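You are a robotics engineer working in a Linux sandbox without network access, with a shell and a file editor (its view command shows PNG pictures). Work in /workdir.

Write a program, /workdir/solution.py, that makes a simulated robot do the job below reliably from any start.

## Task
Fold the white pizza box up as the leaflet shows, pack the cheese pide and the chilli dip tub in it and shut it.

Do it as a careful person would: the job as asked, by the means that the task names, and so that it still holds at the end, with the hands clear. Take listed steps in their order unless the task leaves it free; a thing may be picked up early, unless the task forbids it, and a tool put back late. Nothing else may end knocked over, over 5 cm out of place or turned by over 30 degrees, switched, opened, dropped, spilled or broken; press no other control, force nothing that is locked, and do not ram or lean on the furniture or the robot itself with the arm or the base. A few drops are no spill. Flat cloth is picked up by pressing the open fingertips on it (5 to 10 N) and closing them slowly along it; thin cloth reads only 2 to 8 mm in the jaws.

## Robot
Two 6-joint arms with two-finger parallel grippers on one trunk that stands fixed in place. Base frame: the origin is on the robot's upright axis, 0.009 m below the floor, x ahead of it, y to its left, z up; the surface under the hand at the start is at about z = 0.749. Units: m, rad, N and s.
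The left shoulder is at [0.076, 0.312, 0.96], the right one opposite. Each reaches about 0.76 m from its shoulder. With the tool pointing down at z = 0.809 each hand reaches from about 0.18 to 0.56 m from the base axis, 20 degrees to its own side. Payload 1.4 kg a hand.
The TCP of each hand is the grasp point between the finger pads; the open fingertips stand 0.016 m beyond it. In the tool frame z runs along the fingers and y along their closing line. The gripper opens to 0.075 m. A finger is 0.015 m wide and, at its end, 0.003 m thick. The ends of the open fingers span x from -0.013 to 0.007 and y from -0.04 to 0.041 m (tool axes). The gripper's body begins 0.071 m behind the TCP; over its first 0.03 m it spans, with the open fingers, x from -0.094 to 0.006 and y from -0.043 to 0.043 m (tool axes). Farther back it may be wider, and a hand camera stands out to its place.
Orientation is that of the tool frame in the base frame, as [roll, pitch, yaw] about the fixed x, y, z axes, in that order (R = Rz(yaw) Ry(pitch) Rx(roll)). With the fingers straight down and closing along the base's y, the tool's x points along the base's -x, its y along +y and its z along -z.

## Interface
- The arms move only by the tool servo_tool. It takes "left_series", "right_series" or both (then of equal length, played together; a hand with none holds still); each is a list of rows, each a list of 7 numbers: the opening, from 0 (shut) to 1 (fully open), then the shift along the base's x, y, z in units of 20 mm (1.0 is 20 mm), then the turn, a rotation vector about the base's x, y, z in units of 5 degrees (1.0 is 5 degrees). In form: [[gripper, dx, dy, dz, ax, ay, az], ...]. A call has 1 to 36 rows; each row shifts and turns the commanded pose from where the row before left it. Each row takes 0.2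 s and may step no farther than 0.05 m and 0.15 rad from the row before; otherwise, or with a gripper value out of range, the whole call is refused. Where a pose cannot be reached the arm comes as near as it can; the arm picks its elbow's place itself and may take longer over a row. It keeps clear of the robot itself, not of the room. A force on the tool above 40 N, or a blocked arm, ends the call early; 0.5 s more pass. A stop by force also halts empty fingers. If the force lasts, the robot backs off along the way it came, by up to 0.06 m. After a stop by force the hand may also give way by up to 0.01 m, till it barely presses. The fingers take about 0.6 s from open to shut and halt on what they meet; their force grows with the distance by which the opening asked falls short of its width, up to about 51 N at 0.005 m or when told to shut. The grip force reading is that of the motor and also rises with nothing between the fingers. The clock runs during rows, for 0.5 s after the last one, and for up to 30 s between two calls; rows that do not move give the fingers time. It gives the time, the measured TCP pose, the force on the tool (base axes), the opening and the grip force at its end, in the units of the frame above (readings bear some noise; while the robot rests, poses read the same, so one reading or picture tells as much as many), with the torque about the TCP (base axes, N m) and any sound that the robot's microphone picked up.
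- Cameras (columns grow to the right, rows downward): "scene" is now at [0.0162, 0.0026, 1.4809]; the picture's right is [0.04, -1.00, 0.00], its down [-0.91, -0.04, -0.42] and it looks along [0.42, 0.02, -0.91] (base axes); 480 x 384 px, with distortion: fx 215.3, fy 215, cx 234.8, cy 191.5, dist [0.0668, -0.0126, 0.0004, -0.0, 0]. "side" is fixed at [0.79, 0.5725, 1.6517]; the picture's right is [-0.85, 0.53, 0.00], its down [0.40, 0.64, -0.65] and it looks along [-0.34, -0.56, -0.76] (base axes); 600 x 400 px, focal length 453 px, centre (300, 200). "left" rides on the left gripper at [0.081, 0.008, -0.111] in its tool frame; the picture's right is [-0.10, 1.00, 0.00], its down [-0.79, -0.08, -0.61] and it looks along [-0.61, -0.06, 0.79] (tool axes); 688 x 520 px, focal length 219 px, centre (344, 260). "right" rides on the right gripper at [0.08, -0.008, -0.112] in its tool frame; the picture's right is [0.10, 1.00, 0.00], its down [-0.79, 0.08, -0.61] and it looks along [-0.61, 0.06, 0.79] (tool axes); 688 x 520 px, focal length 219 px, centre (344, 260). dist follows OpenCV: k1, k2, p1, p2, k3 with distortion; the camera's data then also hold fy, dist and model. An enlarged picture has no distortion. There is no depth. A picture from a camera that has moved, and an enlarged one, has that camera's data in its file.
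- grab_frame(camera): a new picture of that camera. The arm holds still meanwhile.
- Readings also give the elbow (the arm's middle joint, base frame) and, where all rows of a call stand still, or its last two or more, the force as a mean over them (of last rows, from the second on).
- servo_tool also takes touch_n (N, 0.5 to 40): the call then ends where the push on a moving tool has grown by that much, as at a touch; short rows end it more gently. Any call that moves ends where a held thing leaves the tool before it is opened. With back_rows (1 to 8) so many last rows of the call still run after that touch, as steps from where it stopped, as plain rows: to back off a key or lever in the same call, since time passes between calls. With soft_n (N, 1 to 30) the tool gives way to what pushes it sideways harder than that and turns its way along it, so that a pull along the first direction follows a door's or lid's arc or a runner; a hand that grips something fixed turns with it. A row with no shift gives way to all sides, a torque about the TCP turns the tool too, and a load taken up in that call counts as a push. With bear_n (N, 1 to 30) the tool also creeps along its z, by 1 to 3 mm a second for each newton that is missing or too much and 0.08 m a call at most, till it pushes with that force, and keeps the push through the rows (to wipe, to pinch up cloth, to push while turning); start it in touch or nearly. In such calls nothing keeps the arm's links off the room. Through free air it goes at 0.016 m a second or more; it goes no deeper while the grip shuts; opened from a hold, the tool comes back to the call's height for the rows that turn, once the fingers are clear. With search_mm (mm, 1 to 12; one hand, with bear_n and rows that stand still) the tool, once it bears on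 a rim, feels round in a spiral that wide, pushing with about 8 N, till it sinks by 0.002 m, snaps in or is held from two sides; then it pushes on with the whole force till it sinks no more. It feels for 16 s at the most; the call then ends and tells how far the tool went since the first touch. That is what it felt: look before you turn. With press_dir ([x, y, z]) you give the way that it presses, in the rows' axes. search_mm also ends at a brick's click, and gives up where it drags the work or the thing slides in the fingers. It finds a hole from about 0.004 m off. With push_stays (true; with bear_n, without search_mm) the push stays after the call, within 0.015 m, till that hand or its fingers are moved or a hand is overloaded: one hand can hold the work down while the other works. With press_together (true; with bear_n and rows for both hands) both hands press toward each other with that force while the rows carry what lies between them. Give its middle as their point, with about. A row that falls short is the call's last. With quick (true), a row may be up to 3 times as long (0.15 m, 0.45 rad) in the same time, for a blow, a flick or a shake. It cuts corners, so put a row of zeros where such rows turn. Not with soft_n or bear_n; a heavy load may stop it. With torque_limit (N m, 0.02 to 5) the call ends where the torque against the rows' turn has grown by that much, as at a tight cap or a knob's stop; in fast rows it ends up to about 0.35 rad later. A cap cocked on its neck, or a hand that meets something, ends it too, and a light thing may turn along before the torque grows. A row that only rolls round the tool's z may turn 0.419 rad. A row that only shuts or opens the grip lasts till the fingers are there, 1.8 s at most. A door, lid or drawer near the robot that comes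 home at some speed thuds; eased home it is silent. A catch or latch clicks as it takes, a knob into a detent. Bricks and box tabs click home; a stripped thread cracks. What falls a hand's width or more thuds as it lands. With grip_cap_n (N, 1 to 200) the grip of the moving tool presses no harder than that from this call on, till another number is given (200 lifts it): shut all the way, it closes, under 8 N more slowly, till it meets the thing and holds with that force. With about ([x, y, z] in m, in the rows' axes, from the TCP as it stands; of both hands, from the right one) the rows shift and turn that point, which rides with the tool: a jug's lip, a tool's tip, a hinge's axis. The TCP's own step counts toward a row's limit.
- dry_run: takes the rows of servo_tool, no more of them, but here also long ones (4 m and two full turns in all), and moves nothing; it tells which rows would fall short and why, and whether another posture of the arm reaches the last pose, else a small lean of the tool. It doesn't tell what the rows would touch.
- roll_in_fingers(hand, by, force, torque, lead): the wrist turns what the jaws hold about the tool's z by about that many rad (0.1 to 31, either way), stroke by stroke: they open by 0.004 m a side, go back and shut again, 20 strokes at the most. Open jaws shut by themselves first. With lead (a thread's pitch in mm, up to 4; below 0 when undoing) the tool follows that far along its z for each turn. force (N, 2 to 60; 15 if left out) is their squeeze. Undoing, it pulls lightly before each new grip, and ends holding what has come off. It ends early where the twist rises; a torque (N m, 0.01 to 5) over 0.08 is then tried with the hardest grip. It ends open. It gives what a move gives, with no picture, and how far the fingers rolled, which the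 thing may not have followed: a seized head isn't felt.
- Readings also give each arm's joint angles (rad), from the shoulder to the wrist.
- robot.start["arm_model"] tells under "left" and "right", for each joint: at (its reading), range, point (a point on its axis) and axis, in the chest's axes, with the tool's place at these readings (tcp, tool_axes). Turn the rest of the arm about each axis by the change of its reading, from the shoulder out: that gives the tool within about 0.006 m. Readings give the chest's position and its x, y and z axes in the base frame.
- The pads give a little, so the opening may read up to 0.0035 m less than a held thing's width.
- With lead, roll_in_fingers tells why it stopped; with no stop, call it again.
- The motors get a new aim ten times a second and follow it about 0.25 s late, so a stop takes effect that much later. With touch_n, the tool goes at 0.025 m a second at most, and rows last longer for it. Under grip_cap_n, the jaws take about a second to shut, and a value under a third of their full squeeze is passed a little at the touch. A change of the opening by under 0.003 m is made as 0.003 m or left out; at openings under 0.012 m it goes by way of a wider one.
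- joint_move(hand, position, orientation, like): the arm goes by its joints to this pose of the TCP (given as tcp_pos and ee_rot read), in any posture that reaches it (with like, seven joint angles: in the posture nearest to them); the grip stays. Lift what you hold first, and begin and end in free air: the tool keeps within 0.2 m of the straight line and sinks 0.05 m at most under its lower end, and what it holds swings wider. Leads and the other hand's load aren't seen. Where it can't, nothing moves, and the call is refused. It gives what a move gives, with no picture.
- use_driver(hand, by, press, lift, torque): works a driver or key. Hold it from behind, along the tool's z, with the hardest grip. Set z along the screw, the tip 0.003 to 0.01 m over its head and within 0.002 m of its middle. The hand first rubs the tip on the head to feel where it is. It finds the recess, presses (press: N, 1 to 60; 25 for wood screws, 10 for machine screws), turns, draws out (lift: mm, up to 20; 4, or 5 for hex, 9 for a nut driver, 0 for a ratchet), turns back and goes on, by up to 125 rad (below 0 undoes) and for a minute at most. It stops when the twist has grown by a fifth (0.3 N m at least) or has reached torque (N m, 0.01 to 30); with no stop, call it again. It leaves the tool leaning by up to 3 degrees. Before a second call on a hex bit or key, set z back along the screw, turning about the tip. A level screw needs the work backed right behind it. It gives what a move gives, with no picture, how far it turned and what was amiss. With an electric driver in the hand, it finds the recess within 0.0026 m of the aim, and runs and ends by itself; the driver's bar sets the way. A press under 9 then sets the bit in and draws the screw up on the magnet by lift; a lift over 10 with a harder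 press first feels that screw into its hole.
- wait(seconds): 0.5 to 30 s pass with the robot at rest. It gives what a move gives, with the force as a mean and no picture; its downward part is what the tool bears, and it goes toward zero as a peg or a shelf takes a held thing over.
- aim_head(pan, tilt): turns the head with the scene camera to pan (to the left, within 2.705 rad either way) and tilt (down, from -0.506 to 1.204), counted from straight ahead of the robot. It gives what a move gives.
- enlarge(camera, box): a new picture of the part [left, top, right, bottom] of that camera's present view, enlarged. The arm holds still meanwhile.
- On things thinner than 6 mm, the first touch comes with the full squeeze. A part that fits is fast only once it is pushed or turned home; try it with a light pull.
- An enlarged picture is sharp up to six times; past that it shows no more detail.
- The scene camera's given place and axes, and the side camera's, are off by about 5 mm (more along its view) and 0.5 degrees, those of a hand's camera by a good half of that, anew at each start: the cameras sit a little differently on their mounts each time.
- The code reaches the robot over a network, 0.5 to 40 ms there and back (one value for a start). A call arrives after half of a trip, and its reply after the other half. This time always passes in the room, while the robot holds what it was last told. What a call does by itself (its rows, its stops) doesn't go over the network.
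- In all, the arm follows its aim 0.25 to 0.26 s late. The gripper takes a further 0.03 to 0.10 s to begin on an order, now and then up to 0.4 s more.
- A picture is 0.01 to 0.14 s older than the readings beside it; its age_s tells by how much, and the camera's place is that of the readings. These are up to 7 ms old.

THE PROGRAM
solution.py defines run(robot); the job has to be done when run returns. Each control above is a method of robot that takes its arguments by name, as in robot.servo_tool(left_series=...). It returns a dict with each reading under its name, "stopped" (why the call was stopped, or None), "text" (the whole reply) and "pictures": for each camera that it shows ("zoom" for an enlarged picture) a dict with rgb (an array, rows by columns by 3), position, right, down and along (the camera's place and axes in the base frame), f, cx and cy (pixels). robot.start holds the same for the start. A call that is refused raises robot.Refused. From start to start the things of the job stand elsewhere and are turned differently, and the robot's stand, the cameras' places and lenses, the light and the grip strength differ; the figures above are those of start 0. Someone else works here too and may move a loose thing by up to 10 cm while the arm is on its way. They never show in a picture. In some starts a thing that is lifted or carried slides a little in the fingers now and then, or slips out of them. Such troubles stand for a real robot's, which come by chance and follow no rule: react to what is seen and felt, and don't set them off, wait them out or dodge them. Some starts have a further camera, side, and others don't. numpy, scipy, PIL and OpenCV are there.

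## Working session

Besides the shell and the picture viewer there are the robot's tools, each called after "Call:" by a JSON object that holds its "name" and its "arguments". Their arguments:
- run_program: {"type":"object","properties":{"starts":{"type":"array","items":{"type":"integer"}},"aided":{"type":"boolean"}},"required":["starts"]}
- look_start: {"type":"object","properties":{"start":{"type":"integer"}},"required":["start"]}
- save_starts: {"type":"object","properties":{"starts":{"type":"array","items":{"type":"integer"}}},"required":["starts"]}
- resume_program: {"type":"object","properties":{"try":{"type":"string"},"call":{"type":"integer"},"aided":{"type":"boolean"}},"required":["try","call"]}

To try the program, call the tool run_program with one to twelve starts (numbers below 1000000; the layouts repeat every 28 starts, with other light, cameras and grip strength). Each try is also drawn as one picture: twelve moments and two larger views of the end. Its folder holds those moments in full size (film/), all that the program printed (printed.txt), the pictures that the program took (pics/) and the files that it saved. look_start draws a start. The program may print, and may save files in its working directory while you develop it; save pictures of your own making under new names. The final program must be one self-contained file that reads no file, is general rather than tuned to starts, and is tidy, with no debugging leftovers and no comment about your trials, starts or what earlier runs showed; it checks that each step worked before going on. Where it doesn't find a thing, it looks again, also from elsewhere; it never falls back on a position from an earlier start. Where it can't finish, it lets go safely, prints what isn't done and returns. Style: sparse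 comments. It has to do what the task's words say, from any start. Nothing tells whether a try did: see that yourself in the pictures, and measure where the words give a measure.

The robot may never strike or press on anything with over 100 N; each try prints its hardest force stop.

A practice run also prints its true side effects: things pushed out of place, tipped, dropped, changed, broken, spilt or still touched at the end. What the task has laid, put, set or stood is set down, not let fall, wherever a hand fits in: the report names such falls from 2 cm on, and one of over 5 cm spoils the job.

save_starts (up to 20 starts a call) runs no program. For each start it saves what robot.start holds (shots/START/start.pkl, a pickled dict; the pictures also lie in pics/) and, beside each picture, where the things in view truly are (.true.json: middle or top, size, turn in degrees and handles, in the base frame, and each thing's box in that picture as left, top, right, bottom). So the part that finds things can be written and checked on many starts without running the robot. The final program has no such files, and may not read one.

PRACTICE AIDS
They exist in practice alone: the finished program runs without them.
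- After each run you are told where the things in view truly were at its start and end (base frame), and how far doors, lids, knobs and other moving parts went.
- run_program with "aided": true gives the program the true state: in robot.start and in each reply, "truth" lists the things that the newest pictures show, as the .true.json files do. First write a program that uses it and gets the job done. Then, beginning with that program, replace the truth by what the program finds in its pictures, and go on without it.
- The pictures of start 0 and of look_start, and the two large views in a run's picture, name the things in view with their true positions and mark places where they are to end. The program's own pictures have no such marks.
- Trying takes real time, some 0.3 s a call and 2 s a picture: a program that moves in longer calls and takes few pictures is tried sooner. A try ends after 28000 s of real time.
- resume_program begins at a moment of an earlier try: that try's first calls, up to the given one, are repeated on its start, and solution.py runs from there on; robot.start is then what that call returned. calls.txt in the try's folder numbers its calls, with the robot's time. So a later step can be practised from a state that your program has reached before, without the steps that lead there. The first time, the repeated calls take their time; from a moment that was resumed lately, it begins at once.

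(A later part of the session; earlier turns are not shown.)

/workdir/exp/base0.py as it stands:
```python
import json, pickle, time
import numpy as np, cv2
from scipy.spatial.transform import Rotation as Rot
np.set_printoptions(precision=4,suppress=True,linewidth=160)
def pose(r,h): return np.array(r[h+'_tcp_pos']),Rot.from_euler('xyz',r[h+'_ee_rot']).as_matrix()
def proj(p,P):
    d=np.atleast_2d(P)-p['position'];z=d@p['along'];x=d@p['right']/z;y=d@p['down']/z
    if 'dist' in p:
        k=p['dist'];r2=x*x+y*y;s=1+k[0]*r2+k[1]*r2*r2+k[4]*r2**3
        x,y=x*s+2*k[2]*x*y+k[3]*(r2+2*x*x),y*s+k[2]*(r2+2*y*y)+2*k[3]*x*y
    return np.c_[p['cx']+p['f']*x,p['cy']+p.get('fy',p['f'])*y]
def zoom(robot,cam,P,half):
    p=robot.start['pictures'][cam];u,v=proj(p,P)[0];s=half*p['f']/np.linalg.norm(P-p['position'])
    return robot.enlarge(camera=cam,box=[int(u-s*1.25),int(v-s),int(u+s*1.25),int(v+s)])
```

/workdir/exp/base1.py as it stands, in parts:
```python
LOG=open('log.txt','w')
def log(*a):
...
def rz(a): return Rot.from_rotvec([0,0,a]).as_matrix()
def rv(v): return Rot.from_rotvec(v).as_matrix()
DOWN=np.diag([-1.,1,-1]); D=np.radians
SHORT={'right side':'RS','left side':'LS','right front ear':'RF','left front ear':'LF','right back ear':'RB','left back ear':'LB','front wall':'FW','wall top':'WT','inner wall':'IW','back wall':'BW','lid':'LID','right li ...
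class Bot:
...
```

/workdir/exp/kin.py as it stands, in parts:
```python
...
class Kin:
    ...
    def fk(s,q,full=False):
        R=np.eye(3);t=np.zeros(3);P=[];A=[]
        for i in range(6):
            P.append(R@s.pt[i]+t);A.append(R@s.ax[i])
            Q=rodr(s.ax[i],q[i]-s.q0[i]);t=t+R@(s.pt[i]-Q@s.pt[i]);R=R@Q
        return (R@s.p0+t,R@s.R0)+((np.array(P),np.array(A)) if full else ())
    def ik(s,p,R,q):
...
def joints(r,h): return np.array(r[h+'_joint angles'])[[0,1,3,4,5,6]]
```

Call:
{"name": "run_program", "arguments": {"starts": [19,13,22], "aided": true}}

```text
start 19: the program ran to its end; ended at 153 s after 158 calls; force stops 0; side effects: none; picture: runs/008_start19/film.png
truly, at the start (base frame, m): white pizza box middle [0.42, 0.006, 0.742], turned -110.0 degrees; cheese pide middle [0.479, 0.305, 0.758], turned -33.0 degrees; white pizza box inside top [0.422, 0.005, 0.744], turned -110.0 degrees; chilli dip tub middle [0.444, -0.301, 0.757], turned -154.0 degrees; pide board middle [0.479, 0.305, 0.744], turned -121.0 degrees; white pizza box left front ear middle [0.377, 0.174, 0.742], turned to -0.0 degrees (shut 90.0, open 0.0); white pizza box right back ear middle [0.46, -0.161, 0.742], turned to 0.0 degrees (shut 90.0, open 0.0); white pizza box right side middle [0.372, -0.13, 0.742], turned to 0.0 degrees (shut 90.0, open 0.0)
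truly, at the end (base frame, m): white pizza box middle [0.42, 0.006, 0.742], turned -110.0 degrees; cheese pide middle [0.479, 0.305, 0.758], turned -33.0 degrees; white pizza box inside top [0.422, 0.005, 0.744], turned -110.0 degrees; chilli dip tub middle [0.444, -0.301, 0.757], turned -154.0 degrees; pide board middle [0.479, 0.305, 0.744], turned -121.0 degrees; white pizza box left front ear middle [0.377, 0.174, 0.742], turned to -0.0 degrees (shut 90.0, open 0.0); white pizza box right side middle [0.372, -0.13, 0.742], turned to 0.0 degrees (shut 90.0, open 0.0); white pizza box right back ear middle [0.46, -0.161, 0.742], turned to 0.0 degrees (shut 90.0, open 0.0); white pizza box left side middle [0.469, 0.142, 0.742], turned to 0.0 degrees (shut 90.0, open 0.0); white pizza box right front ear middle [0.281, -0.097, 0.742], turned to -0.0 degrees (shut 90.0, open 0.0); white pizza box right lid wing middle [0.551, -0.183, 0.742], turned to 0.0 degrees (shut 90.0, open 0.0)
truly, parts that move: white pizza box left front ear turns from 90 (shut) to 0 (open) degrees: -0 at the start, -0 to -0 on the way, -0 at the end; white pizza box right back ear turns from 90 (shut) to 0 (open) degrees: 0 at the start, 0 to 0 on the way, 0 at the end; white pizza box right side turns from 90 (shut) to 0 (open) degrees: 0 at the start, 0 to 0 on the way, 0 at the end; white pizza box left side turns from 90 (shut) to 0 (open) degrees: 0 at the start, 0 to 0 on the way, 0 at the end; white pizza box right front ear turns from 90 (shut) to 0 (open) degrees: -0 at the start, -0 to -0 on the way, -0 at the end; white pizza box right lid wing turns from 90 (shut) to 0 (open) degrees: 0 at the start, 0 to 0 on the way, 0 at the end; white pizza box front wall turns from 90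 (shut) to 0 (open) degrees: -0 at the start, -0 to -0 on the way, -0 at the end; white pizza box wall top turns from 90 (shut) to 0 (open) degrees: -0 at the start, -0 to -0 on the way, -0 at the end

start 13: the program ran to its end; ended at 160 s after 158 calls; force stops 0; side effects: none; picture: runs/008_start13/film.png
truly, at the start (base frame, m): white pizza box middle [0.422, 0.026, 0.735], turned -95.0 degrees; cheese pide middle [0.441, 0.345, 0.751], turned 36.0 degrees; white pizza box inside top [0.423, 0.026, 0.737], turned -95.0 degrees; chilli dip tub middle [0.448, -0.213, 0.75], turned -39.0 degrees; white pizza box right front ear middle [0.312, -0.109, 0.735], turned to -0.0 degrees (shut 90.0, open 0.0); white pizza box left front ear middle [0.338, 0.178, 0.735], turned to -0.0 degrees (shut 90.0, open 0.0); white pizza box left side middle [0.435, 0.17, 0.735], turned to 0.0 degrees (shut 90.0, open 0.0); white pizza box right side middle [0.408, -0.118, 0.735], turned to 0.0 degrees (shut 90.0, open 0.0); white pizza box front wall middle [0.328, 0.035, 0.735], turned to -0.0 degrees (shut 90.0, open 0.0); white pizza box wall top middle [0.302, 0.037, 0.735], turned to -0.0 degrees (shut 90.0, open 0.0); white pizza box inner wall middle [0.277, 0.039, 0.735], turned to -0.0 degrees (shut 90.0, open 0.0); white pizza box left back ear middle [0.528, 0.161, 0.735], turned to 0.0 degrees (shut 90.0, open 0.0); white pizza box right back ear middle [0.502, -0.126, 0.735], turned to 0.0 degrees (shut 90.0, open 0.0); pide board middle [0.441, 0.345, 0.737], turned -52.0 degrees; white pizza box back wall middle [0.515, 0.018, 0.735], turned to -0.0 degrees (shut 90.0, open 0.0); white pizza box left lid wing middle [0.619, 0.143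, 0.735], turned to 0.0 degrees (shut 90.0, open 0.0)
truly, at the end (base frame, m): white pizza box middle [0.422, 0.026, 0.735], turned -95.0 degrees; cheese pide middle [0.441, 0.345, 0.751], turned 36.0 degrees; white pizza box inside top [0.423, 0.026, 0.737], turned -95.0 degrees; chilli dip tub middle [0.448, -0.213, 0.75], turned -39.0 degrees; pide board middle [0.441, 0.345, 0.737], turned -52.0 degrees; white pizza box left front ear middle [0.338, 0.178, 0.735], turned to -0.0 degrees (shut 90.0, open 0.0); white pizza box left side middle [0.435, 0.17, 0.735], turned to 0.0 degrees (shut 90.0, open 0.0); white pizza box right front ear middle [0.312, -0.109, 0.735], turned to -0.0 degrees (shut 90.0, open 0.0); white pizza box right side middle [0.408, -0.118, 0.735], turned to 0.0 degrees (shut 90.0, open 0.0); white pizza box left back ear middle [0.528, 0.161, 0.735], turned to 0.0 degrees (shut 90.0, open 0.0); white pizza box right back ear middle [0.502, -0.126, 0.735], turned to 0.0 degrees (shut 90.0, open 0.0)
truly, parts that move: white pizza box right front ear turns from 90 (shut) to 0 (open) degrees: -0 at the start, -0 to -0 on the way, -0 at the end; white pizza box left front ear turns from 90 (shut) to 0 (open) degrees: -0 at the start, -0 to -0 on the way, -0 at the end; white pizza box left side turns from 90 (shut) to 0 (open) degrees: 0 at the start, 0 to 0 on the way, 0 at the end; white pizza box right side turns from 90 (shut) to 0 (open) degrees: 0 at the start, 0 to 0 on the way, 0 at the end; white pizza box front wall turns from 90 (shut) to 0 (open) degrees: -0 at the start, -0 to -0 on the way, -0 at the end; white pizza box wall top turns from 90 (shut) to 0 (open) degrees: -0 at the start, -0 to -0 on the way, -0 at the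 end; white pizza box inner wall turns from 90 (shut) to 0 (open) degrees: -0 at the start, -0 to -0 on the way, -0 at the end; white pizza box left back ear turns from 90 (shut) to 0 (open) degrees: 0 at the start, 0 to 0 on the way, 0 at the end

start 22: the program ran to its end; ended at 148 s after 158 calls; force stops 1, the hardest at 60 N; side effects: none; picture: runs/008_start22/film.png
truly, at the start (base frame, m): white pizza box middle [0.436, -0.026, 0.741], turned -110.0 degrees; cheese pide middle [0.458, 0.376, 0.757], turned -125.0 degrees; white pizza box inside top [0.438, -0.027, 0.743], turned -110.0 degrees; chilli dip tub middle [0.398, -0.252, 0.756], turned -40.0 degrees; white pizza box left front ear middle [0.393, 0.142, 0.741], turned to -0.0 degrees (shut 90.0, open 0.0); white pizza box left side middle [0.484, 0.11, 0.741], turned to 0.0 degrees (shut 90.0, open 0.0); white pizza box wall top middle [0.323, 0.014, 0.741], turned to -0.0 degrees (shut 90.0, open 0.0); white pizza box inner wall middle [0.299, 0.022, 0.741], turned to -0.0 degrees (shut 90.0, open 0.0); white pizza box front wall middle [0.347, 0.005, 0.741], turned to -0.0 degrees (shut 90.0, open 0.0); white pizza box left back ear middle [0.573, 0.078, 0.741], turned to 0.0 degrees (shut 90.0, open 0.0); pide board middle [0.458, 0.376, 0.743], turned 147.0 degrees; white pizza box back wall middle [0.525, -0.058, 0.741], turned to -0.0 degrees (shut 90.0, open 0.0); white pizza box right front ear middle [0.297, -0.13, 0.741], turned to -0.0 degrees (shut 90.0, open 0.0); white pizza box left lid wing middle [0.656, 0.038, 0.741], turned to 0.0 degrees (shut 90.0, open 0.0); white pizza box right side middle [0.388, -0.162, 0.741], turned to 0.0 degrees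 (shut 90.0, open 0.0); white pizza box lid middle [0.609, -0.088, 0.741], turned to -0.0 degrees (shut 90.0, open 0.0)
truly, at the end (base frame, m): white pizza box middle [0.436, -0.026, 0.741], turned -110.0 degrees; cheese pide middle [0.458, 0.376, 0.757], turned -125.0 degrees; white pizza box inside top [0.438, -0.027, 0.743], turned -110.0 degrees; chilli dip tub middle [0.398, -0.252, 0.756], turned -40.0 degrees; white pizza box left front ear middle [0.393, 0.142, 0.741], turned to -0.0 degrees (shut 90.0, open 0.0); white pizza box inner wall middle [0.299, 0.022, 0.741], turned to -0.0 degrees (shut 90.0, open 0.0); white pizza box wall top middle [0.323, 0.014, 0.741], turned to -0.0 degrees (shut 90.0, open 0.0); pide board middle [0.458, 0.376, 0.743], turned 147.0 degrees; white pizza box front wall middle [0.347, 0.005, 0.741], turned to -0.0 degrees (shut 90.0, open 0.0); white pizza box left side middle [0.484, 0.11, 0.741], turned to 0.0 degrees (shut 90.0, open 0.0); white pizza box right side middle [0.388, -0.162, 0.741], turned to 0.0 degrees (shut 90.0, open 0.0); white pizza box right back ear middle [0.476, -0.193, 0.741], turned to 0.0 degrees (shut 90.0, open 0.0); white pizza box right front ear middle [0.297, -0.13, 0.741], turned to -0.0 degrees (shut 90.0, open 0.0); white pizza box right lid wing middle [0.567, -0.215, 0.741], turned to 0.0 degrees (shut 90.0, open 0.0); white pizza box left back ear middle [0.573, 0.078, 0.741], turned to 0.0 degrees (shut 90.0, open 0.0)
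truly, parts that move: white pizza box left front ear turns from 90 (shut) to 0 (open) degrees: -0 at the start, -0 to -0 on the way, -0 at the end; white pizza box left side turns from 90 (shut) to 0 (open) degrees: 0 at the start, 0 to 0 on the way, 0 at the end; white pizza box wall top turns from 90 (shut) to 0 (open) degrees: -0 at the start, -0 to -0 on the way, -0 at the end; white pizza box inner wall turns from 90 (shut) to 0 (open) degrees: -0 at the start, -0 to -0 on the way, -0 at the end; white pizza box front wall turns from 90 (shut) to 0 (open) degrees: -0 at the start, -0 to -0 on the way, -0 at the end; white pizza box left back ear turns from 90 (shut) to 0 (open) degrees: 0 at the start, 0 to 0 on the way, 0 at the end; white pizza box back wall turns from 90 (shut) to 0 (open) degrees: -0 at the start, -0 to -0 on the way, -0 at the end; white pizza box right front ear turns from 90 (shut) to 0 (open) degrees: -0 at the start, -0 to -0 on the way, -0 at the end
```

```bash
cd /workdir; ls -la runs/*_start19 | tail -12; ls runs; tools/lg
```

```text
runs/008_start19:
total 55476
drwxr-xr-x  4 agent agent     4096 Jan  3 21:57 .
drwxr-xr-x 10 agent agent     4096 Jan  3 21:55 ..
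-rw-r--r--  1 agent agent     3379 Jan  1  1970 calls.txt
-rw-r--r--  1 agent agent 55452215 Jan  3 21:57 data.pkl
drwxr-xr-x  2 agent agent     4096 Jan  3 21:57 film
-rw-r--r--  1 agent agent  1319937 Jan  1  1970 film.png
-rw-r--r--  1 agent agent        0 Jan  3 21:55 log.txt
drwxr-xr-x  2 agent agent     4096 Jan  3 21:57 pics
-rw-r--r--  1 agent agent        0 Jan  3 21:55 printed.txt
-rw-r--r--  1 agent agent     6534 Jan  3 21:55 solution.py
003_start4
004_start4
005_start13
006_start13
007_start19
008_start13
008_start19
008_start22
 !! ['left hand out of reach, approached as far as the arm can: row 4 (row 4: joint 4 at its end (1 is at the shoulder); short by 0.006 m and 0.07 rad)']
 !! ['left hand out of reach, approached as far as the arm can: row 3 (row 3: joint 4 at its end (1 is at the shoulder); short by 0.02 m and 0.122 rad)']
 !! ['left hand out of reach, approached as far as the arm can: row 5 (row 5: joint 6 at its end (1 is at the shoulder); short by 0.007 m and 0.087 rad)']
 !! ['left hand out of reach, approached as far as the arm can: row 11 (row 11: joint 4 at its end (1 is at the shoulder); short by 0.004 m and 0.122 rad)']
 !! ['left hand out of reach, approached as far as the arm can: row 10 (row 10: joint 6 at its end (1 is at the shoulder); short by 0.006 m and 0.14 rad)']
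 !! ['left hand out of reach, approached as far as the arm can: row 3 (row 3: joint 4 at its end (1 is at the shoulder); short by 0.01 m and 0.07 rad)']
 !! ["left hand out of reach, approached as far as the arm can: row 5 (row 5: the arm would meet the robot's body; short by 0.004 m and 0.105 rad)"]
 !! ['stops so far: 1, the hardest at 60 N', "stopped in row 6 (left hand): the force on the tool passed its limit at 60 N (the readings are from after the stop) (hand 
 !! ['stops so far: 1, the hardest at 60 N']
 !! ['stops so far: 1, the hardest at 60 N']
 !! ['stops so far: 1, the hardest at 60 N']
 !! ['stops so far: 1, the hardest at 60 N']
 !! ['stops so far: 1, the hardest at 60 N']
 !! ['stops so far: 1, the hardest at 60 N']
 !! ['stops so far: 1, the hardest at 60 N']
 !! ['stops so far: 1, the hardest at 60 N']
 !! ['stops so far: 1, the hardest at 60 N']
 !! ['stops so far: 1, the hardest at 60 N']
 !! ['stops so far: 1, the hardest at 60 N']
 !! ['stops so far: 1, the hardest at 60 N']
 !! ['stops so far: 1, the hardest at 60 N']
 !! ['stops so far: 1, the hardest at 60 N']
 !! ['stops so far: 1, the hardest at 60 N']
 !! ['stops so far: 1, the hardest at 60 N']
 !! ['stops so far: 1, the hardest at 60 N']
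 !! ['stops so far: 1, the hardest at 60 N']
 !! ['stops so far: 1, the hardest at 60 N']
 !! ['stops so far: 1, the hardest at 60 N']
 !! ['stops so far: 1, the hardest at 60 N']
 !! ['stops so far: 1, the hardest at 60 N']
 !! ['stops so far: 1, the hardest at 60 N']
 !! ['stops so far: 1, the hardest at 60 N']
 !! ['stops so far: 1, the hardest at 60 N']
 !! ['stops so far: 1, the hardest at 60 N']
 !! ['stops so far: 1, the hardest at 60 N']
 !! ['stops so far: 1, the hardest at 60 N']
 !! ['stops so far: 1, the hardest at 60 N']
 !! ['stops so far: 1, the hardest at 60 N']
 !! ['stops so far: 1, the hardest at 60 N']
 !! ['stops so far: 1, the hardest at 60 N']
 !! ['stops so far: 1, the hardest at 60 N']
 !! ['stops so far: 1, the hardest at 60 N']
 !! ['stops so far: 1, the hardest at 60 N']
 !! ['stops so far: 1, the hardest at 60 N']
 !! ['stops so far: 1, the hardest at 60 N']
 !! ['stops so far: 1, the hardest at 60 N']
 !! ['stops so far: 1, the hardest at 60 N']
 !! ['stops so far: 1, the hardest at 60 N']
 !! ['stops so far: 1, the hardest at 60 N']
 !! ['stops so far: 1, the hardest at 60 N']
 !! ['stops so far: 1, the hardest at 60 N']
 !! ['stops so far: 1, the hardest at 60 N']
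 !! ['stops so far: 1, the hardest at 60 N']
 !! ['stops so far: 1, the hardest at 60 N']
 !! ['stops so far: 1, the hardest at 60 N']
 !! ['stops so far: 1, the hardest at 60 N']
 !! ['stops so far: 1, the hardest at 60 N']
```

```bash
cd /workdir; grep -h 'stopped in' runs/008*/log.txt | cut -c1-600; grep -h 'out of reach' runs/008_start1*/log.txt | grep -v 'at its end' | cut -c1-200 | head -3; df -h . | tail -1
cat > tools/rect.py <<'E'
exec(open('exp/base0.py').read())
d=pickle.load(open('runs/008_start13/data.pkl','rb'))
b=d['truth']['white pizza box'];c=np.array(b['centre'])+[0,0,.0015];y=np.radians(-95.4)
R=np.array([[np.cos(y),-np.sin(y),0],[np.sin(y),np.cos(y),0],[0,0,1]])
s=.00025
X,Y=np.meshgrid(np.arange(-.19,.19,s),np.arange(.31,-.19,-s))
acc=np.zeros(X.shape+(3,));w=np.zeros(X.shape+(1,))
for p in d['scene'][1:]:
    uv=proj(p,np.c_[X.ravel(),Y.ravel(),0*X.ravel()]@R.T+c).astype(np.float32)-.5
    u,v=uv[:,0].reshape(X.shape),uv[:,1].reshape(X.shape)
    m=((u>2)&(u<477)&(v>2)&(v<381))[...,None]
    acc+=cv2.remap(p['rgb'],u,v,cv2.INTER_CUBIC)*m;w+=m
o=(acc/np.maximum(w,1)).astype(np.uint8)
cv2.imwrite('pics/a.png',o[1400:,:,::-1])
B=cv2.GaussianBlur(o[...,2],(0,0),1.5);th=(np.percentile(B,20)+np.percentile(B,80))/2
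cs,_=cv2.findContours((B>th).astype(np.uint8),cv2.RETR_LIST,cv2.CHAIN_APPROX_NONE)
for k in cs:
    if cv2.contourArea(k)>500:
        a=cv2.approxPolyDP(k,2.5,True)[:,0]
        print([(round(float(X[j,i])*1000,1),round(float(Y[j,i])*1000,1)) for i,j in a])
E
python3 tools/rect.py
```

```text
   !! ['stops so far: 1, the hardest at 60 N', "stopped in row 6 (left hand): the force on the tool passed its limit at 60 N (the readings are from after the stop) (hand on the robot's body); the commanded pose is now the measured one"]
/dev/vda        252G  1.8G   80G   3% /
[(-87.7, -71.7), (-86.7, -70.2), (-51.0, -70.0), (-50.5, -74.5), (-52.5, -75.2), (-87.0, -75.5)]
[(83.0, -68.7), (83.0, -72.7), (81.8, -73.5), (46.8, -74.0), (46.0, -73.0), (46.5, -68.7)]
[(92.8, 276.3), (-105.5, 274.0), (-106.5, 273.5), (-117.2, 238.3), (-121.7, 237.8), (-123.0, 236.8), (-123.0, 231.0), (-158.7, 216.3), (-158.0, 152.5), (-150.2, 137.8), (-143.0, 127.0), (-134.7, 118.5), (-128.5, 114.5), (-121.7, 113.0), (-121.2, 107.3), (-125.0, 106.3), (-124.2, 62.3), (-125.5, 58.5), (-128.2, 59.0), (-129.2, 110.3), (-157.7, 110.0), (-167.7, 90.3), (-167.2, 58.8), (-169.0, 58.0), (-167.7, -73.0), (-167.5, -77.7), (-165.5, -79.2), (-165.5, -114.7), (-155.2, -135.0), (-126.2, -134.7), (-126.5, -78.0), (-125.7, -77.2), (-123.2, -77.7), (-122.7, -81.0), (-124.2, -85.5), (-123.7, -125.0), (-120.0, -125.5), (-119.2, -127.2), (-116.0, -173.7), (-85.7, -173.2), (-83.2, -176.2), (-52.5, -176.0), (-50.2, -173.0), (-24.7, -172.7), (-17.2, -171.2), (-15.7, -172.5), (48.5, -171.7), (50.8, -174.5), (81.3, -174.2), (83.5, -171.2), (114.0, -170.7), (116.3, -123.2), (120.5, -122.2), (120.3, -83.2), (118.5, -78.0), (119.3, -74.7), (121.5, -74.2), (122.3, -75.0), (123.3, -131.5), (152.3, -131.0), (161.8, -111.7), (161.3, -74.5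), (163.0, -73.5), (163.3, -70.5), (161.5, 53.3), (161.3, 61.3), (159.3, 62.8), (159.0, 94.3), (148.5, 113.8), (119.8, 113.3), (120.3, 62.3), (118.0, 61.5), (117.0, 62.5), (116.3, 66.8), (115.8, 109.5), (112.0, 110.5), (112.5, 116.0), (118.8, 117.5), (123.8, 120.8), (133.3, 130.5), (140.0, 141.0), (147.5, 156.3), (146.8, 220.0), (110.8, 234.0), (110.8, 239.5), (109.0, 240.8), (105.5, 240.5), (104.5, 241.8)]
```

View /workdir/pics/a.png

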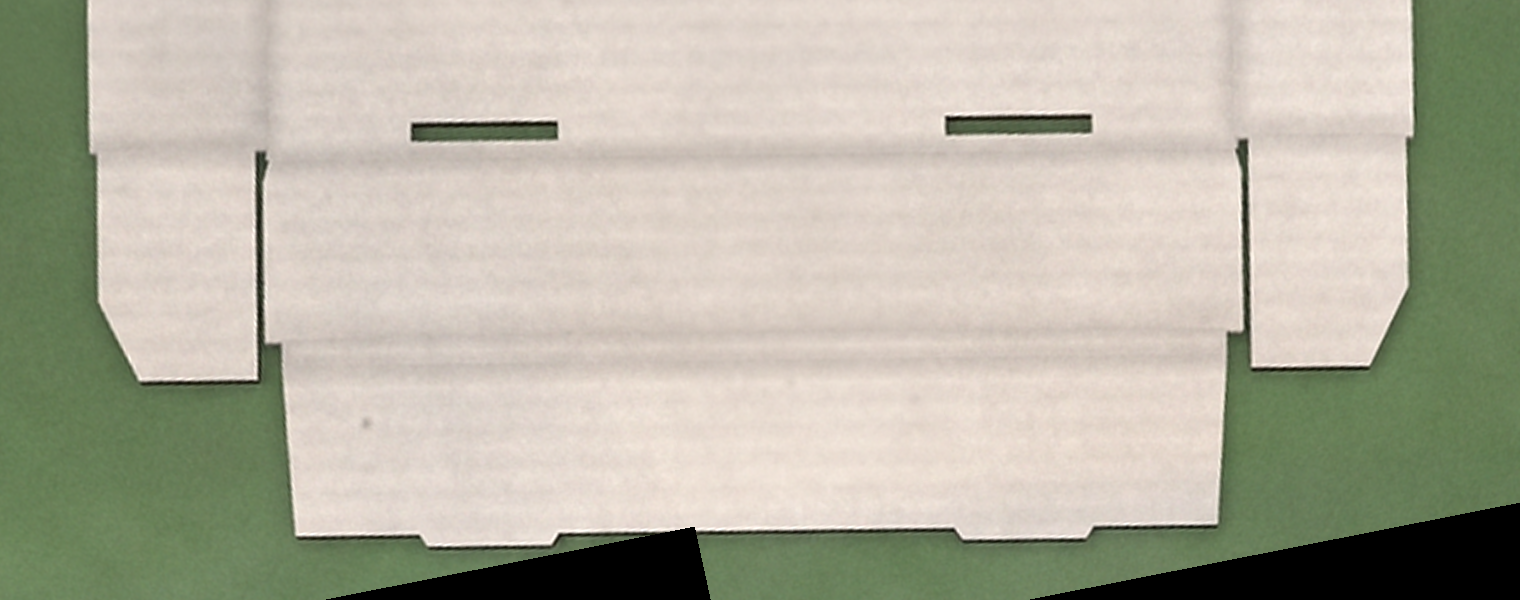

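```bash
cd /workdir; cat > exp/fit0.py <<'E'
from scipy.optimize import least_squares
HALF=np.array([(100.2,285.4),(111.6,249.5),(117.6,249.5),(117.6,242.3),(153.7,227.9),(153.7,163.7),(146,148.6),(139,137.9),(130,128.7),(124.5,125),(117.6,123.5),(117.6,120.8),(154.1,120.8),(164.4,101.1),(164.4,68.2),(166.5,68.2),(166.5,-68.2),(164.4,-68.2),(164.4,-105.7),(154.7,-125.6),(125.3,-125.6),(125.3,-116.5),(118.5,-116.5),(115.8,-165.1),(85.2,-165.1),(82.8,-168.2),(52,-168.2),(49.7,-165.1)])/1000
OUT=np.vstack([HALF,HALF[::-1]*[-1,1]])
def outline(step=.005):
    P=[];N=[]
    for a,b in zip(OUT,np.roll(OUT,-1,0)):
        L=np.linalg.norm(b-a)
        if L<.012: continue
        t=(b-a)/L;n=max(1,int((L-.006)/step))
        for s in np.linspace(.003,L-.003,n+1): P.append([*(a+t*s),.003]);N.append([-t[1],t[0],0])
    return np.array(P),np.array(N)
OP,ON=outline()
def samp(im,uv):
    uv=(uv-.5).astype(np.float32)
    return cv2.remap(im,uv[...,0],uv[...,1],cv2.INTER_LINEAR,borderMode=cv2.BORDER_CONSTANT,borderValue=0)
def masks(rgb):
    f=cv2.GaussianBlur(rgb.astype(np.float32),(0,0),1);r,g,b=f.transpose(2,0,1)
    green=(g>1.08*r)&(g>1.15*b)&(g>30)
    white=(f.min(2)>.72*f.max(2))&(f.min(2)>110)
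    return white,green
def moved(p,x):
    Q=rv(x[3:]);q=dict(p);q['position']=p['position']+x[:3]
    for k in('right','down','along'): q[k]=Q@p[k]
    return q
def fitcam(p,c,B):
    white,green=masks(p['rgb']);W=cv2.GaussianBlur(p['rgb'].min(2).astype(np.float32),(0,0),.7)
    P=OP@B.T+c;N=ON@B.T
    wf,gf=[cv2.GaussianBlur(m.astype(np.float32),(0,0),2) for m in(white,green)]
    ok=(P-p['position'])@p['along']>.03;P=P[ok];N=N[ok]
    if len(P)<30: return None
    best=None
    for x in np.stack(np.meshgrid(*[D(np.arange(-7.5,8,2.5))]*3),-1).reshape(-1,3):
        q=moved(p,np.r_[0,0,0,x]);s=(samp(wf,proj(q,P-.008*N)[None])*samp(gf,proj(q,P+.008*N)[None])).sum()
        if best is None or s>best[0]: best=(s,x)
    x=np.r_[0,0,0,best[1]]
    for rng in(14,8,5,3,3):
        q=moved(p,x);uv=proj(q,P);t=proj(q,P+.001*np.cross(N,[0,0,1]))-uv;n=np.c_[-t[:,1],t[:,0]];n/=np.linalg.norm(n,axis=1)[:,None]
        n*=np.sign((n*(proj(q,P+.001*N)-uv)).sum(1))[:,None]
        s=np.arange(-rng,rng+.01,.25);L=uv[:,None]+n[:,None]*s[None,:,None]
        g=samp(W,L-n[:,None]*.75)-samp(W,L+n[:,None]*.75)
        g*=(samp(wf,L-n[:,None]*4)>.5)&(samp(gf,L+n[:,None]*7)>.4)
        k=g.argmax(1);ok=(g.max(1)>15)&(k>0)&(k<len(s)-1)
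        if ok.sum()<25: return None
        m=(uv+n*s[k][:,None])[ok];nn=n[ok]
        r=least_squares(lambda x:np.r_[((proj(moved(p,x),P[ok])-m)*nn).sum(1),x[:3]/.02,x[3:]/.2],x,loss='cauchy',f_scale=rng/6,x_scale=[.001]*3+[.005]*3);x=r.x
    C=np.linalg.inv(r.jac.T@r.jac)
    return dict(x=x,P=P[ok],m=m,n=nn,res=np.median(abs(r.fun)),sd=np.sqrt(np.diag(C)))
E
cat > tools/cal1.py <<'E'
for f in('base0','kin'): exec(open(f'exp/{f}.py').read())
exec(open('exp/base1.py').read().replace("open('log.txt','w')","None"));exec(open('exp/fit0.py').read())
import sys
CEN={'right side':(.144,0),'left side':(-.144,0),'back wall':(0,.094),'front wall':(0,-.094),'wall top':(0,-.12),'lid':(0,.183),'inner wall':(0,-.1453),'lid flap':(0,.2677),'right back ear':(.144,.0935),'left back ear':(-.144,.0935),'right front ear':(.144,-.0968),'left front ear':(-.144,-.0968),'right lid wing':(.1343,.186),'left lid wing':(-.1343,.186)}
def trueframe(T):
    b=T['white pizza box'];A=[(v,T['white pizza box '+k]['centre'][:2]) for k,v in CEN.items() if 'white pizza box '+k in T]
    a,w=np.array(A).transpose(1,0,2)
    x=least_squares(lambda x:(a@rz(x[2])[:2,:2].T+x[:2]-w).ravel(),[*b['centre'][:2],D(b['yaw'])]).x
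    return np.r_[x[:2],(b['centre'][2]-.0015+np.mean(b['foot_top_z'])-.0015)/2],rz(x[2])
if __name__=='__main__':
  for s in(13,19,22):
    d=pickle.load(open(f'runs/008_start{s}/data.pkl','rb'));c,B=trueframe(d['truth']);out=[]
    for i,(h,r,p,cmd) in enumerate(d['obs']):
        f=fitcam(p,c,B)
        if f is None: continue
        if s==13 and i%3==0: print(h,len(f['P']),round(f['res'],2),np.round(f['x'][:3]*1000,1),np.round(np.degrees(f['x'][3:]),2),np.round(f['sd'][:3].max()*1000,1))
        out.append((h,r,{k:v for k,v in p.items() if k!='rgb'},cmd,f))
    pickle.dump((d['start'],c,B,out),open(f'exp/fit{s}.pkl','wb'))
E
time python3 tools/cal1.py
```

```text
left 232 0.25 [-9.7 -2.2 -3.4] [ 0.52 -3.31  0.32] 0.7
left 129 0.1 [-8.4 -4.5 -6.4] [-2.32 -3.67  0.54] 2.3
left 224 0.24 [-11.2  -4.6   0. ] [-1.36 -3.29  0.77] 0.7
left 150 0.02 [-8.3 -3.6 -0.1] [-1.29 -2.74  1.16] 2.0
left 111 0.19 [-9.1 -2.7 -3.1] [-1.91 -3.7   0.86] 5.1
left 187 0.21 [-8.1 -0.2  6.6] [-0.53 -3.02  0.9 ] 0.7
left 154 0.2 [-10.8  -4.6  -3.6] [-1.66 -3.23  0.72] 0.7
left 148 0.05 [-9.1 -4.7  0.7] [-0.64 -2.79  0.94] 1.2
right 140 0.07 [-3.1 -9.7  2. ] [ 4.07  0.67 -0.18] 1.3
right 142 0.04 [ 3.  -4.7 -2.7] [ 4.66  0.48 -2.69] 1.3
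right 216 0.22 [-6.6 -7.9 -7.3] [ 4.22  0.66 -1.3 ] 0.7
right 163 0.21 [ 1.8 -8.   1.1] [ 3.96 -1.16 -3.87] 1.5
right 183 0.23 [-6.3 -5.1 -6.4] [ 3.91 -0.8  -3.39] 0.9
right 77 0.08 [ 0.8  3.1 -3.8] [ 3.05 -1.13 -5.2 ] 3.4
right 143 0.08 [ -3.2 -10.1   7. ] [ 3.98  0.5  -0.88] 1.4
right 121 0.11 [-1.5  3.6 -2.9] [ 4.52  0.47 -3.79] 1.3
real	0m14.003s
user	0m13.901s
sys	0m0.260s
```

```bash
cd /workdir; cat > tools/cal2.py <<'E'
__name__='x';exec(open('tools/cal1.py').read())
def tau(K,q):
    p,R,P,A=K.fk(q,True)
    ms=[(1,1.3,(P[1]+P[2])/2),(2,1.0,(P[2]+P[3])/2),(3,.45,P[4]),(4,.4,P[5]),(5,.7,P[5]+R[:,2]*.04)]
    return np.array([sum(np.cross(x-P[j],[0,0,-9.8*m])@A[j] for k,m,x in ms if k>=j) for j in range(6)])
def model(K,x,o):
    h,r,p,cmd,f=o;q=joints(r,h);pr,Rr=pose(r,h)
    if 'c' not in f: f['c']=(K.fk(q),tau(K,q),K.ik(*cmd,q)[0]-K.ik(pr,Rr,q)[0])
    (p0,R0),t,e=f['c']
    p1,R1=K.fk(q+x[:6]+x[12:18]*t+x[18:24]*np.tanh(e/.002)+x[30:36]*(q-K.q0)+x[36:42]*np.tanh(t/.05))
    Q=rv(x[27:30]);p1=Q@(p1-K.pt[0])+K.pt[0]+x[24:27];R1=Q@R1
    pt=pr+p1-p0;Rt=R1@R0.T@Rr
    cam=dict(p);cam['position']=pt+Rt@(Rr.T@(p['position']-pr)+x[6:9]);M=Rt@rv(x[9:12])@Rr.T
    for k in('right','down','along'): cam[k]=M@p[k]
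    return cam
for s in(13,19,22):
    st,c,B,obs=pickle.load(open(f'exp/fit{s}.pkl','rb'))
    for h in('left','right'):
        K=Kin(st,h);O=[o for o in obs if o[0]==h and o[4]['sd'][:3].max()<.004 and o[4]['res']<.4]
        for name,idx in(('off',np.r_[:12]),('+sag',np.r_[:18]),('+sag+back',np.r_[:24]),('+sag+gback',np.r_[:18,36:42]),('+sag+base',np.r_[:18,24:30]),('+sag+gain',np.r_[:18,30:36])):
            def res(y,tcp=False):
                x=np.zeros(42);x[idx]=y;out=[]
                for o in O:
                    a=model(K,x,o);b=moved(o[2],o[4]['x']);Ra,Rb,Rc=[np.array([m[k] for k in('right','down','along')]).T for m in(a,b,o[2])]
                    v=Rc.T@(pose(o[1],h)[0]-o[2]['position'])
                    out.append(np.r_[(a['position']+Ra@v-b['position']-Rb@v)*1000,Rot.from_matrix(Ra@Rb.T).as_rotvec()*150])
                return np.array(out) if tcp else np.r_[np.ravel(out),y/.03]
            r=least_squares(res,np.zeros(len(idx)),loss='soft_l1',max_nfev=15)
            e=res(r.x,True);print(s,h,len(O),name,np.round(np.sqrt((e**2).mean(0)),1), np.round(r.x*1000).astype(int) if name in('+sag','+sag+back') else '')
E
time python3 tools/cal2.py | sed 's/  */ /g'
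```

```text
13 left 22 off [1.6 2.2 1.8 0.8 1.1 0.6] 
13 left 22 +sag [1.2 2.1 0.8 1.1 0.9 0.6] [ 17 -69 64 -79 19 14 2 -2 -4 -3 -6 -13 0 3 0 1 17 0]
13 left 22 +sag+back [1.2 2. 0.8 1.1 0.9 0.5] [ 17 -70 54 -82 20 15 1 -2 -3 -2 -6 -13 0 3 2 -2 19 0 0 -1 -2 -5 1 1]
13 left 22 +sag+gback [1.2 2.1 0.8 1. 0.8 0.6] 
13 left 22 +sag+base [0.6 0.8 0.6 0.5 0.3 0.3] 
13 left 22 +sag+gain [0.9 1.4 0.7 0.9 0.9 0.7] 
13 right 24 off [2.7 1.8 2.7 0.8 1.1 1.1] 
13 right 24 +sag [2.4 1.5 2.6 1. 1. 1.1] [-23 -56 59 -73 -66 13 -2 0 -5 2 -1 13 0 2 3 -2 14 0]
13 right 24 +sag+back [2.2 1.6 2.5 0.9 1. 1. ] [-22 -49 52 -68 -67 13 -1 0 -5 3 -1 13 0 2 4 -3 15 0 0 1 -3 -8 0 -1]
13 right 24 +sag+gback [2.3 1.5 2.6 1. 0.8 1.1] 
13 right 24 +sag+base [0.7 1. 1. 0.5 0.6 0.4] 
13 right 24 +sag+gain [1.3 1. 2.2 1. 0.8 1.1] 
19 left 23 off [2.8 2.5 1.6 0.7 0.9 0.5] 
19 left 23 +sag [2. 2.4 1.2 0.9 0.9 0.4] [-10 54 -76 50 10 -29 4 7 -4 0 4 26 0 -2 5 11 -1 0]
19 left 23 +sag+back [1.8 2.4 1.2 0.8 0.9 0.4] [ -8 54 -84 47 8 -29 4 7 -4 -3 4 26 0 -2 7 11 1 0 -4 -1 -1 -5 1 -1]
19 left 23 +sag+gback [2. 2.4 1.3 0.9 0.9 0.4] 
19 left 23 +sag+base [2.1 0.9 1.1 0.3 0.5 0.4] 
19 left 23 +sag+gain [1.5 1.4 1.5 0.7 1. 0.7] 
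19 right 24 off [1. 1.3 0.6 0.6 0.8 0.4] 
19 right 24 +sag [0.7 1.1 0.6 0.6 0.2 0.4] [ 11 -8 -4 -15 41 28 -3 3 0 4 5 26 0 1 3 7 4 0]
19 right 24 +sag+back [0.6 1. 0.5 0.5 0.2 0.4] [ 11 -8 -6 -15 40 28 -3 3 0 4 5 26 0 0 3 6 1 0 -2 0 0 0 -2 0]
19 right 24 +sag+gback [0.7 1.1 0.5 0.6 0.2 0.4] 
19 right 24 +sag+base [0.6 0.8 0.5 0.3 0.3 0.3] 
19 right 24 +sag+gain [0.5 0.8 0.5 0.5 0.3 0.3] 
22 left 23 off [1.9 1.8 0.8 0.7 0.8 0.6] 
22 left 23 +sag [1.5 1.6 0.8 0.7 0.7 0.6] [ 0 10 -9 5 32 3 3 -3 -3 -5 8 -2 0 0 0 10 -2 0]
22 left 23 +sag+back [1.4 1.6 0.8 0.7 0.7 0.5] [ 0 9 -11 6 31 2 3 -3 -3 -4 8 -1 0 0 0 10 -1 0 0 -1 -2 0 0 -2]
22 left 23 +sag+gback [1.5 1.6 0.8 0.7 0.7 0.5] 
22 left 23 +sag+base [0.6 0.9 0.6 0.2 0.3 0.4] 
22 left 23 +sag+gain [0.9 1.1 0.6 0.7 0.7 0.7] 
22 right 23 off [2.2 2.8 1.6 0.6 0.9 0.5] 
22 right 23 +sag [0.9 3. 1.4 1. 0.4 0.4] [-22 27 -54 42 -34 -11 -3 -6 0 6 0 -10 0 -1 5 11 -15 0]
22 right 23 +sag+back [1. 2.8 1.3 1.1 0.4 0.5] [-22 26 -56 41 -37 -11 -3 -6 0 6 1 -10 0 -1 5 11 -19 0 1 -1 -2 1 -5 1]
22 right 23 +sag+gback [0.9 3. 1.3 1.1 0.4 0.4] 
22 right 23 +sag+base [0.8 0.8 0.4 0.3 0.3 0.3] 
22 right 23 +sag+gain [1. 2. 1.3 0.8 0.5 0.6] 
real	0m47.026s
user	0m47.121s
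sys	0m0.077s
```

```bash
cd /workdir; mkdir -p src; cat > src/10_math.py <<'E'
import cv2
import numpy as np
from scipy.optimize import least_squares
from scipy.spatial.transform import Rotation

rad = np.radians
norm = np.linalg.norm
EX, EY, EZ = np.eye(3)
DOWN = np.diag([-1.0, 1.0, -1.0])
HANDS = ("left", "right")


class Failed(Exception):
    pass


def turn(vector):
    return Rotation.from_rotvec(vector).as_matrix()


def rotvec(matrix):
    return Rotation.from_matrix(matrix).as_rotvec()


def unit(v):
    v = np.asarray(v, float)
    return v / np.maximum(norm(v, axis=-1, keepdims=True), 1e-12)


def wrap(angle):
    return (angle + np.pi) % (2 * np.pi) - np.pi


def frame(rotation=None, position=(0, 0, 0)):
    T = np.eye(4)
    if rotation is not None:
        T[:3, :3] = rotation
    T[:3, 3] = position
    return T


def shift(x, y, z):
    return frame(None, (x, y, z))


def inverse(T):
    return frame(T[:3, :3].T, -T[:3, :3].T @ T[:3, 3])


def apply(T, points):
    return np.asarray(points, float) @ T[:3, :3].T + T[:3, 3]


def hinge(point, axis, angle):
    x, y, z = axis
    K = np.array([[0, -z, y], [z, 0, -x], [-y, x, 0]])
    R = np.eye(3) + np.sin(angle) * K + (1 - np.cos(angle)) * K @ K
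    return frame(R, point - R @ point)


def twist(x):
    return frame(turn(x[3:6]), x[:3])


def difference(A, B):
    return np.r_[A[:3, 3] - B[:3, 3], rotvec(A[:3, :3] @ B[:3, :3].T)]


def nudged(T, x):
    return frame(turn(x[3:6]) @ T[:3, :3], T[:3, 3] + x[:3])


E
cat > src/20_arm.py <<'E'
class Arm:
    """Kinematics of one arm, as read from its motors and as it truly stands."""

    JOINTS = [0, 1, 3, 4, 5, 6]
    # Expected spread of: joint zeros, joint sag per N m, shoulder mount, camera mount.
    SPREAD = np.r_[[0.05] * 6, 0.003, 0.004, 0.01, 0.01, [0.006] * 3, [0.012] * 3, [0.003] * 3, [0.006] * 3]

    def __init__(self, start, name):
        model = start["arm_model"][name]
        chest = np.array([0, 0, start["chest position"][2]])
        self.name = name
        self.side = 1 if name == "left" else -1
        self.zero = np.array(model["at"])[self.JOINTS]
        self.limits = np.array(model["range"])[self.JOINTS]
        self.points = np.array(model["point"])[self.JOINTS] + chest
        self.axes = unit(np.array(model["axis"])[self.JOINTS])
        self.tool = frame(turn(rotvec(np.array(model["tool_axes"]).T)), np.array(model["tcp"]) + chest)
        self.errors = np.zeros(len(self.SPREAD))

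    def chain(self, q):
        T, points, axes = np.eye(4), [], []
        for point, axis, angle in zip(self.points, self.axes, q - self.zero):
            points.append(T[:3, :3] @ point + T[:3, 3])
            axes.append(T[:3, :3] @ axis)
            T = T @ hinge(point, axis, angle)
        return T @ self.tool, np.array(points), np.array(axes)

    def solve(self, goal, q):
        """Joint angles for a pose as read, and how far they stay from their ends."""
        q = np.array(q, float)
        for _ in range(30):
            T, points, axes = self.chain(q)
            error = difference(goal, T) * [1, 1, 1, 0.2, 0.2, 0.2]
            if norm(error) < 2e-5:
                break
            J = np.r_[np.cross(axes, T[:3, 3] - points).T, 0.2 * axes.T]
            step = np.linalg.solve(J.T @ J + 1e-5 * np.eye(6), J.T @ error)
            q += step * min(1, 0.4 / np.abs(step).max())
        if norm(error) > 1e-3:
            return q, -1 - norm(error)
        return q, min((q - self.limits[:, 0]).min(), (self.limits[:, 1] - q).min())

    def load(self, q):
        T, p, axes = self.chain(q)
        centres = np.array([(p[1] + p[2]) / 2, (p[2] + p[3]) / 2, p[4], p[5], p[5] + 0.04 * T[:3, 2]])
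        weights = np.array([12.7, 9.8, 4.4, 3.9, 6.9])
        levers = np.array([weights[j - 1:] @ (centres[j - 1:] - p[j]) for j in range(1, 5)])
        return levers[:, 0] * axes[1:5, 1] - levers[:, 1] * axes[1:5, 0]

    def true_pose(self, q, errors=None, load=None):
        e = self.errors if errors is None else errors
        bent = q + e[:6]
        bent[1:5] += e[6:10] * (self.load(q) if load is None else load)
        return shift(*self.points[0]) @ twist(e[10:16]) @ shift(*-self.points[0]) @ self.chain(bent)[0]

    def command_for(self, goal, q):
        """The pose to ask for so that the tool truly gets to the goal."""
        for _ in range(6):
            miss = difference(goal, self.true_pose(q))
            command = nudged(self.chain(q)[0], miss)
            q, margin = self.solve(command, q)
            if margin < -1 or (norm(miss[:3]) < 0.002 and norm(miss[3:]) < 0.01):
                break
        return command, q, margin

    def read(self, reply):
        rotation = Rotation.from_euler("xyz", reply[self.name + "_ee_rot"]).as_matrix()
        pose = frame(rotation, reply[self.name + "_tcp_pos"])
        return pose, self.solve(pose, np.array(reply[self.name + "_joint angles"])[self.JOINTS])[0]

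    def calibrate(self, sightings):
        """Fit the errors to sightings: (joint angles, camera on the tool, true camera, weights)."""
        loads = [self.load(s[0]) for s in sightings]

        def residuals(x):
            e = x * self.SPREAD
            misses = np.array([weights @ difference(self.true_pose(q, e, load) @ mount @ twist(e[16:]), seen)
                               for (q, mount, seen, weights), load in zip(sightings, loads)])
            return np.r_[(misses * trust[:, None]).ravel(), x]

        trust = np.ones(len(sightings))
        x = self.errors / self.SPREAD
        for _ in range(4):
            fit = least_squares(residuals, x, max_nfev=4)
            x = fit.x
            misses = norm(fit.fun[:-len(x)].reshape(-1, 6), axis=1) / trust
            trust = 1 / np.hypot(1, misses / max(3, np.median(misses)))
        self.errors = x * self.SPREAD
        return misses


E
cat > tools/cal3.py <<'E'
__name__='x';exec(open('tools/cal1.py').read())
for f in('10_math','20_arm'): exec(open(f'src/{f}.py').read())
def camT(p): return frame(turn(rotvec(np.array([p['right'],p['down'],p['along']]).T)),p['position'])
for s in(13,19,22):
    st,c,B,obs=pickle.load(open(f'exp/fit{s}.pkl','rb'));E={}
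    for h in HANDS:
        A=Arm(st,h);S=[]
        for _,r,p,cmd,f in [o for o in obs if o[0]==h]:
            T,q=A.read(r);x=f['x'];g=lambda x:((proj(moved(p,x),f['P'])-f['m'])*f['n']).sum(1)
            J=np.array([(g(x+e*1e-5)-g(x))/1e-5 for e in np.eye(6)]).T
            C=np.linalg.inv(J.T@J/1.0**2+np.eye(6)*100)+np.diag([.0004]*3+[.002]*3)**2
            S.append((q,inverse(T)@camT(p),camT(moved(p,x)),np.linalg.cholesky(np.linalg.inv(C)).T))
        t=time.time();m=A.calibrate(S);E[h]=A.errors.copy()
        print(s,h,round(time.time()-t,1),np.round(np.sort(m)[[0,len(m)//2,-3,-2,-1]],1),np.round(A.errors*1000).astype(int))
        for n in(6,10,14):
            A2=Arm(st,h);A2.calibrate(S[:n]);e=np.array([difference(A2.true_pose(q[0]),A.true_pose(q[0]))[:3] for q in S])*1000
            print('   n',n,np.round(np.sqrt((e**2).mean(0)),1),np.round(abs(e).max(0),1),end='')
        print()
    pickle.dump((E,c,B),open(f'exp/cal{s}.pkl','wb'))
E
python3 tools/cal3.py | sed 's/  */ /g'
```

```text
13 left 1.2 [1.2 2.2 3. 3.1 3.4] [ 5 7 2 -72 15 18 1 3 4 15 -11 1 4 -4 -16 0 0 1 -2 -2 1 1]
 n 6 [1. 0.3 0.4] [1.3 0.5 0.9] n 10 [0.5 0.2 0.5] [0.9 0.4 0.8] n 14 [0.5 0.2 0.3] [0.9 0.4 0.5]
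13 right 1.4 [1.3 2.7 3.6 5.3 9.5] [-21 -6 6 -47 -87 32 1 1 8 10 -7 -7 -3 -12 -26 -1 -1 4 -1 2 -2 0]
 n 6 [1.2 0.5 1.1] [2.1 0.9 2.9] n 10 [0.6 0.4 0.8] [1.3 0.8 1.6] n 14 [0.1 0.5 0.2] [0.4 0.7 0.3]
19 left 1.4 [ 1. 2.2 3.6 4.9 19.7] [ 1 14 -5 41 2 -44 1 1 8 16 13 -1 -3 -4 -23 0 3 -2 -6 1 1 0]
 n 6 [0.7 0.4 0.9] [1.3 0.7 1.3] n 10 [0.8 0.2 0.8] [1.3 0.3 1.3] n 14 [0.2 0.1 0.5] [0.2 0.2 0.8]
19 right 1.3 [0.8 2.3 3.5 3.5 3.6] [ 11 1 3 -11 37 54 1 1 10 15 1 0 -2 5 -18 1 0 2 2 6 -3 -1]
 n 6 [0.5 0.7 1.4] [1. 1.1 3. ] n 10 [0.5 0.6 0.6] [1.1 0.9 1.5] n 14 [0.3 0.6 0.6] [0.6 0.8 0.9]
22 left 1.1 [0.9 1.9 3. 3.7 4. ] [ 4 6 7 4 26 11 1 0 8 11 6 -2 -2 -3 -19 0 -1 -1 -5 5 1 1]
 n 6 [0.8 0.4 0.9] [2.5 1.1 1.6] n 10 [0.6 0.3 0.5] [1.9 0.9 0.9] n 14 [0.2 0.1 0.2] [0.3 0.3 0.6]
22 right 1.4 [0.5 2.4 3.6 5.1 5.2] [ -6 -9 -2 35 -35 -8 1 3 9 10 12 -3 -4 0 -14 0 -3 2 -1 1 -5 -2]
 n 6 [0.8 1. 1. ] [1.8 2.1 1.4] n 10 [0.6 0.9 0.5] [1. 1.6 0.9] n 14 [0.5 0.7 0.2] [0.8 1.1 0.4]
```

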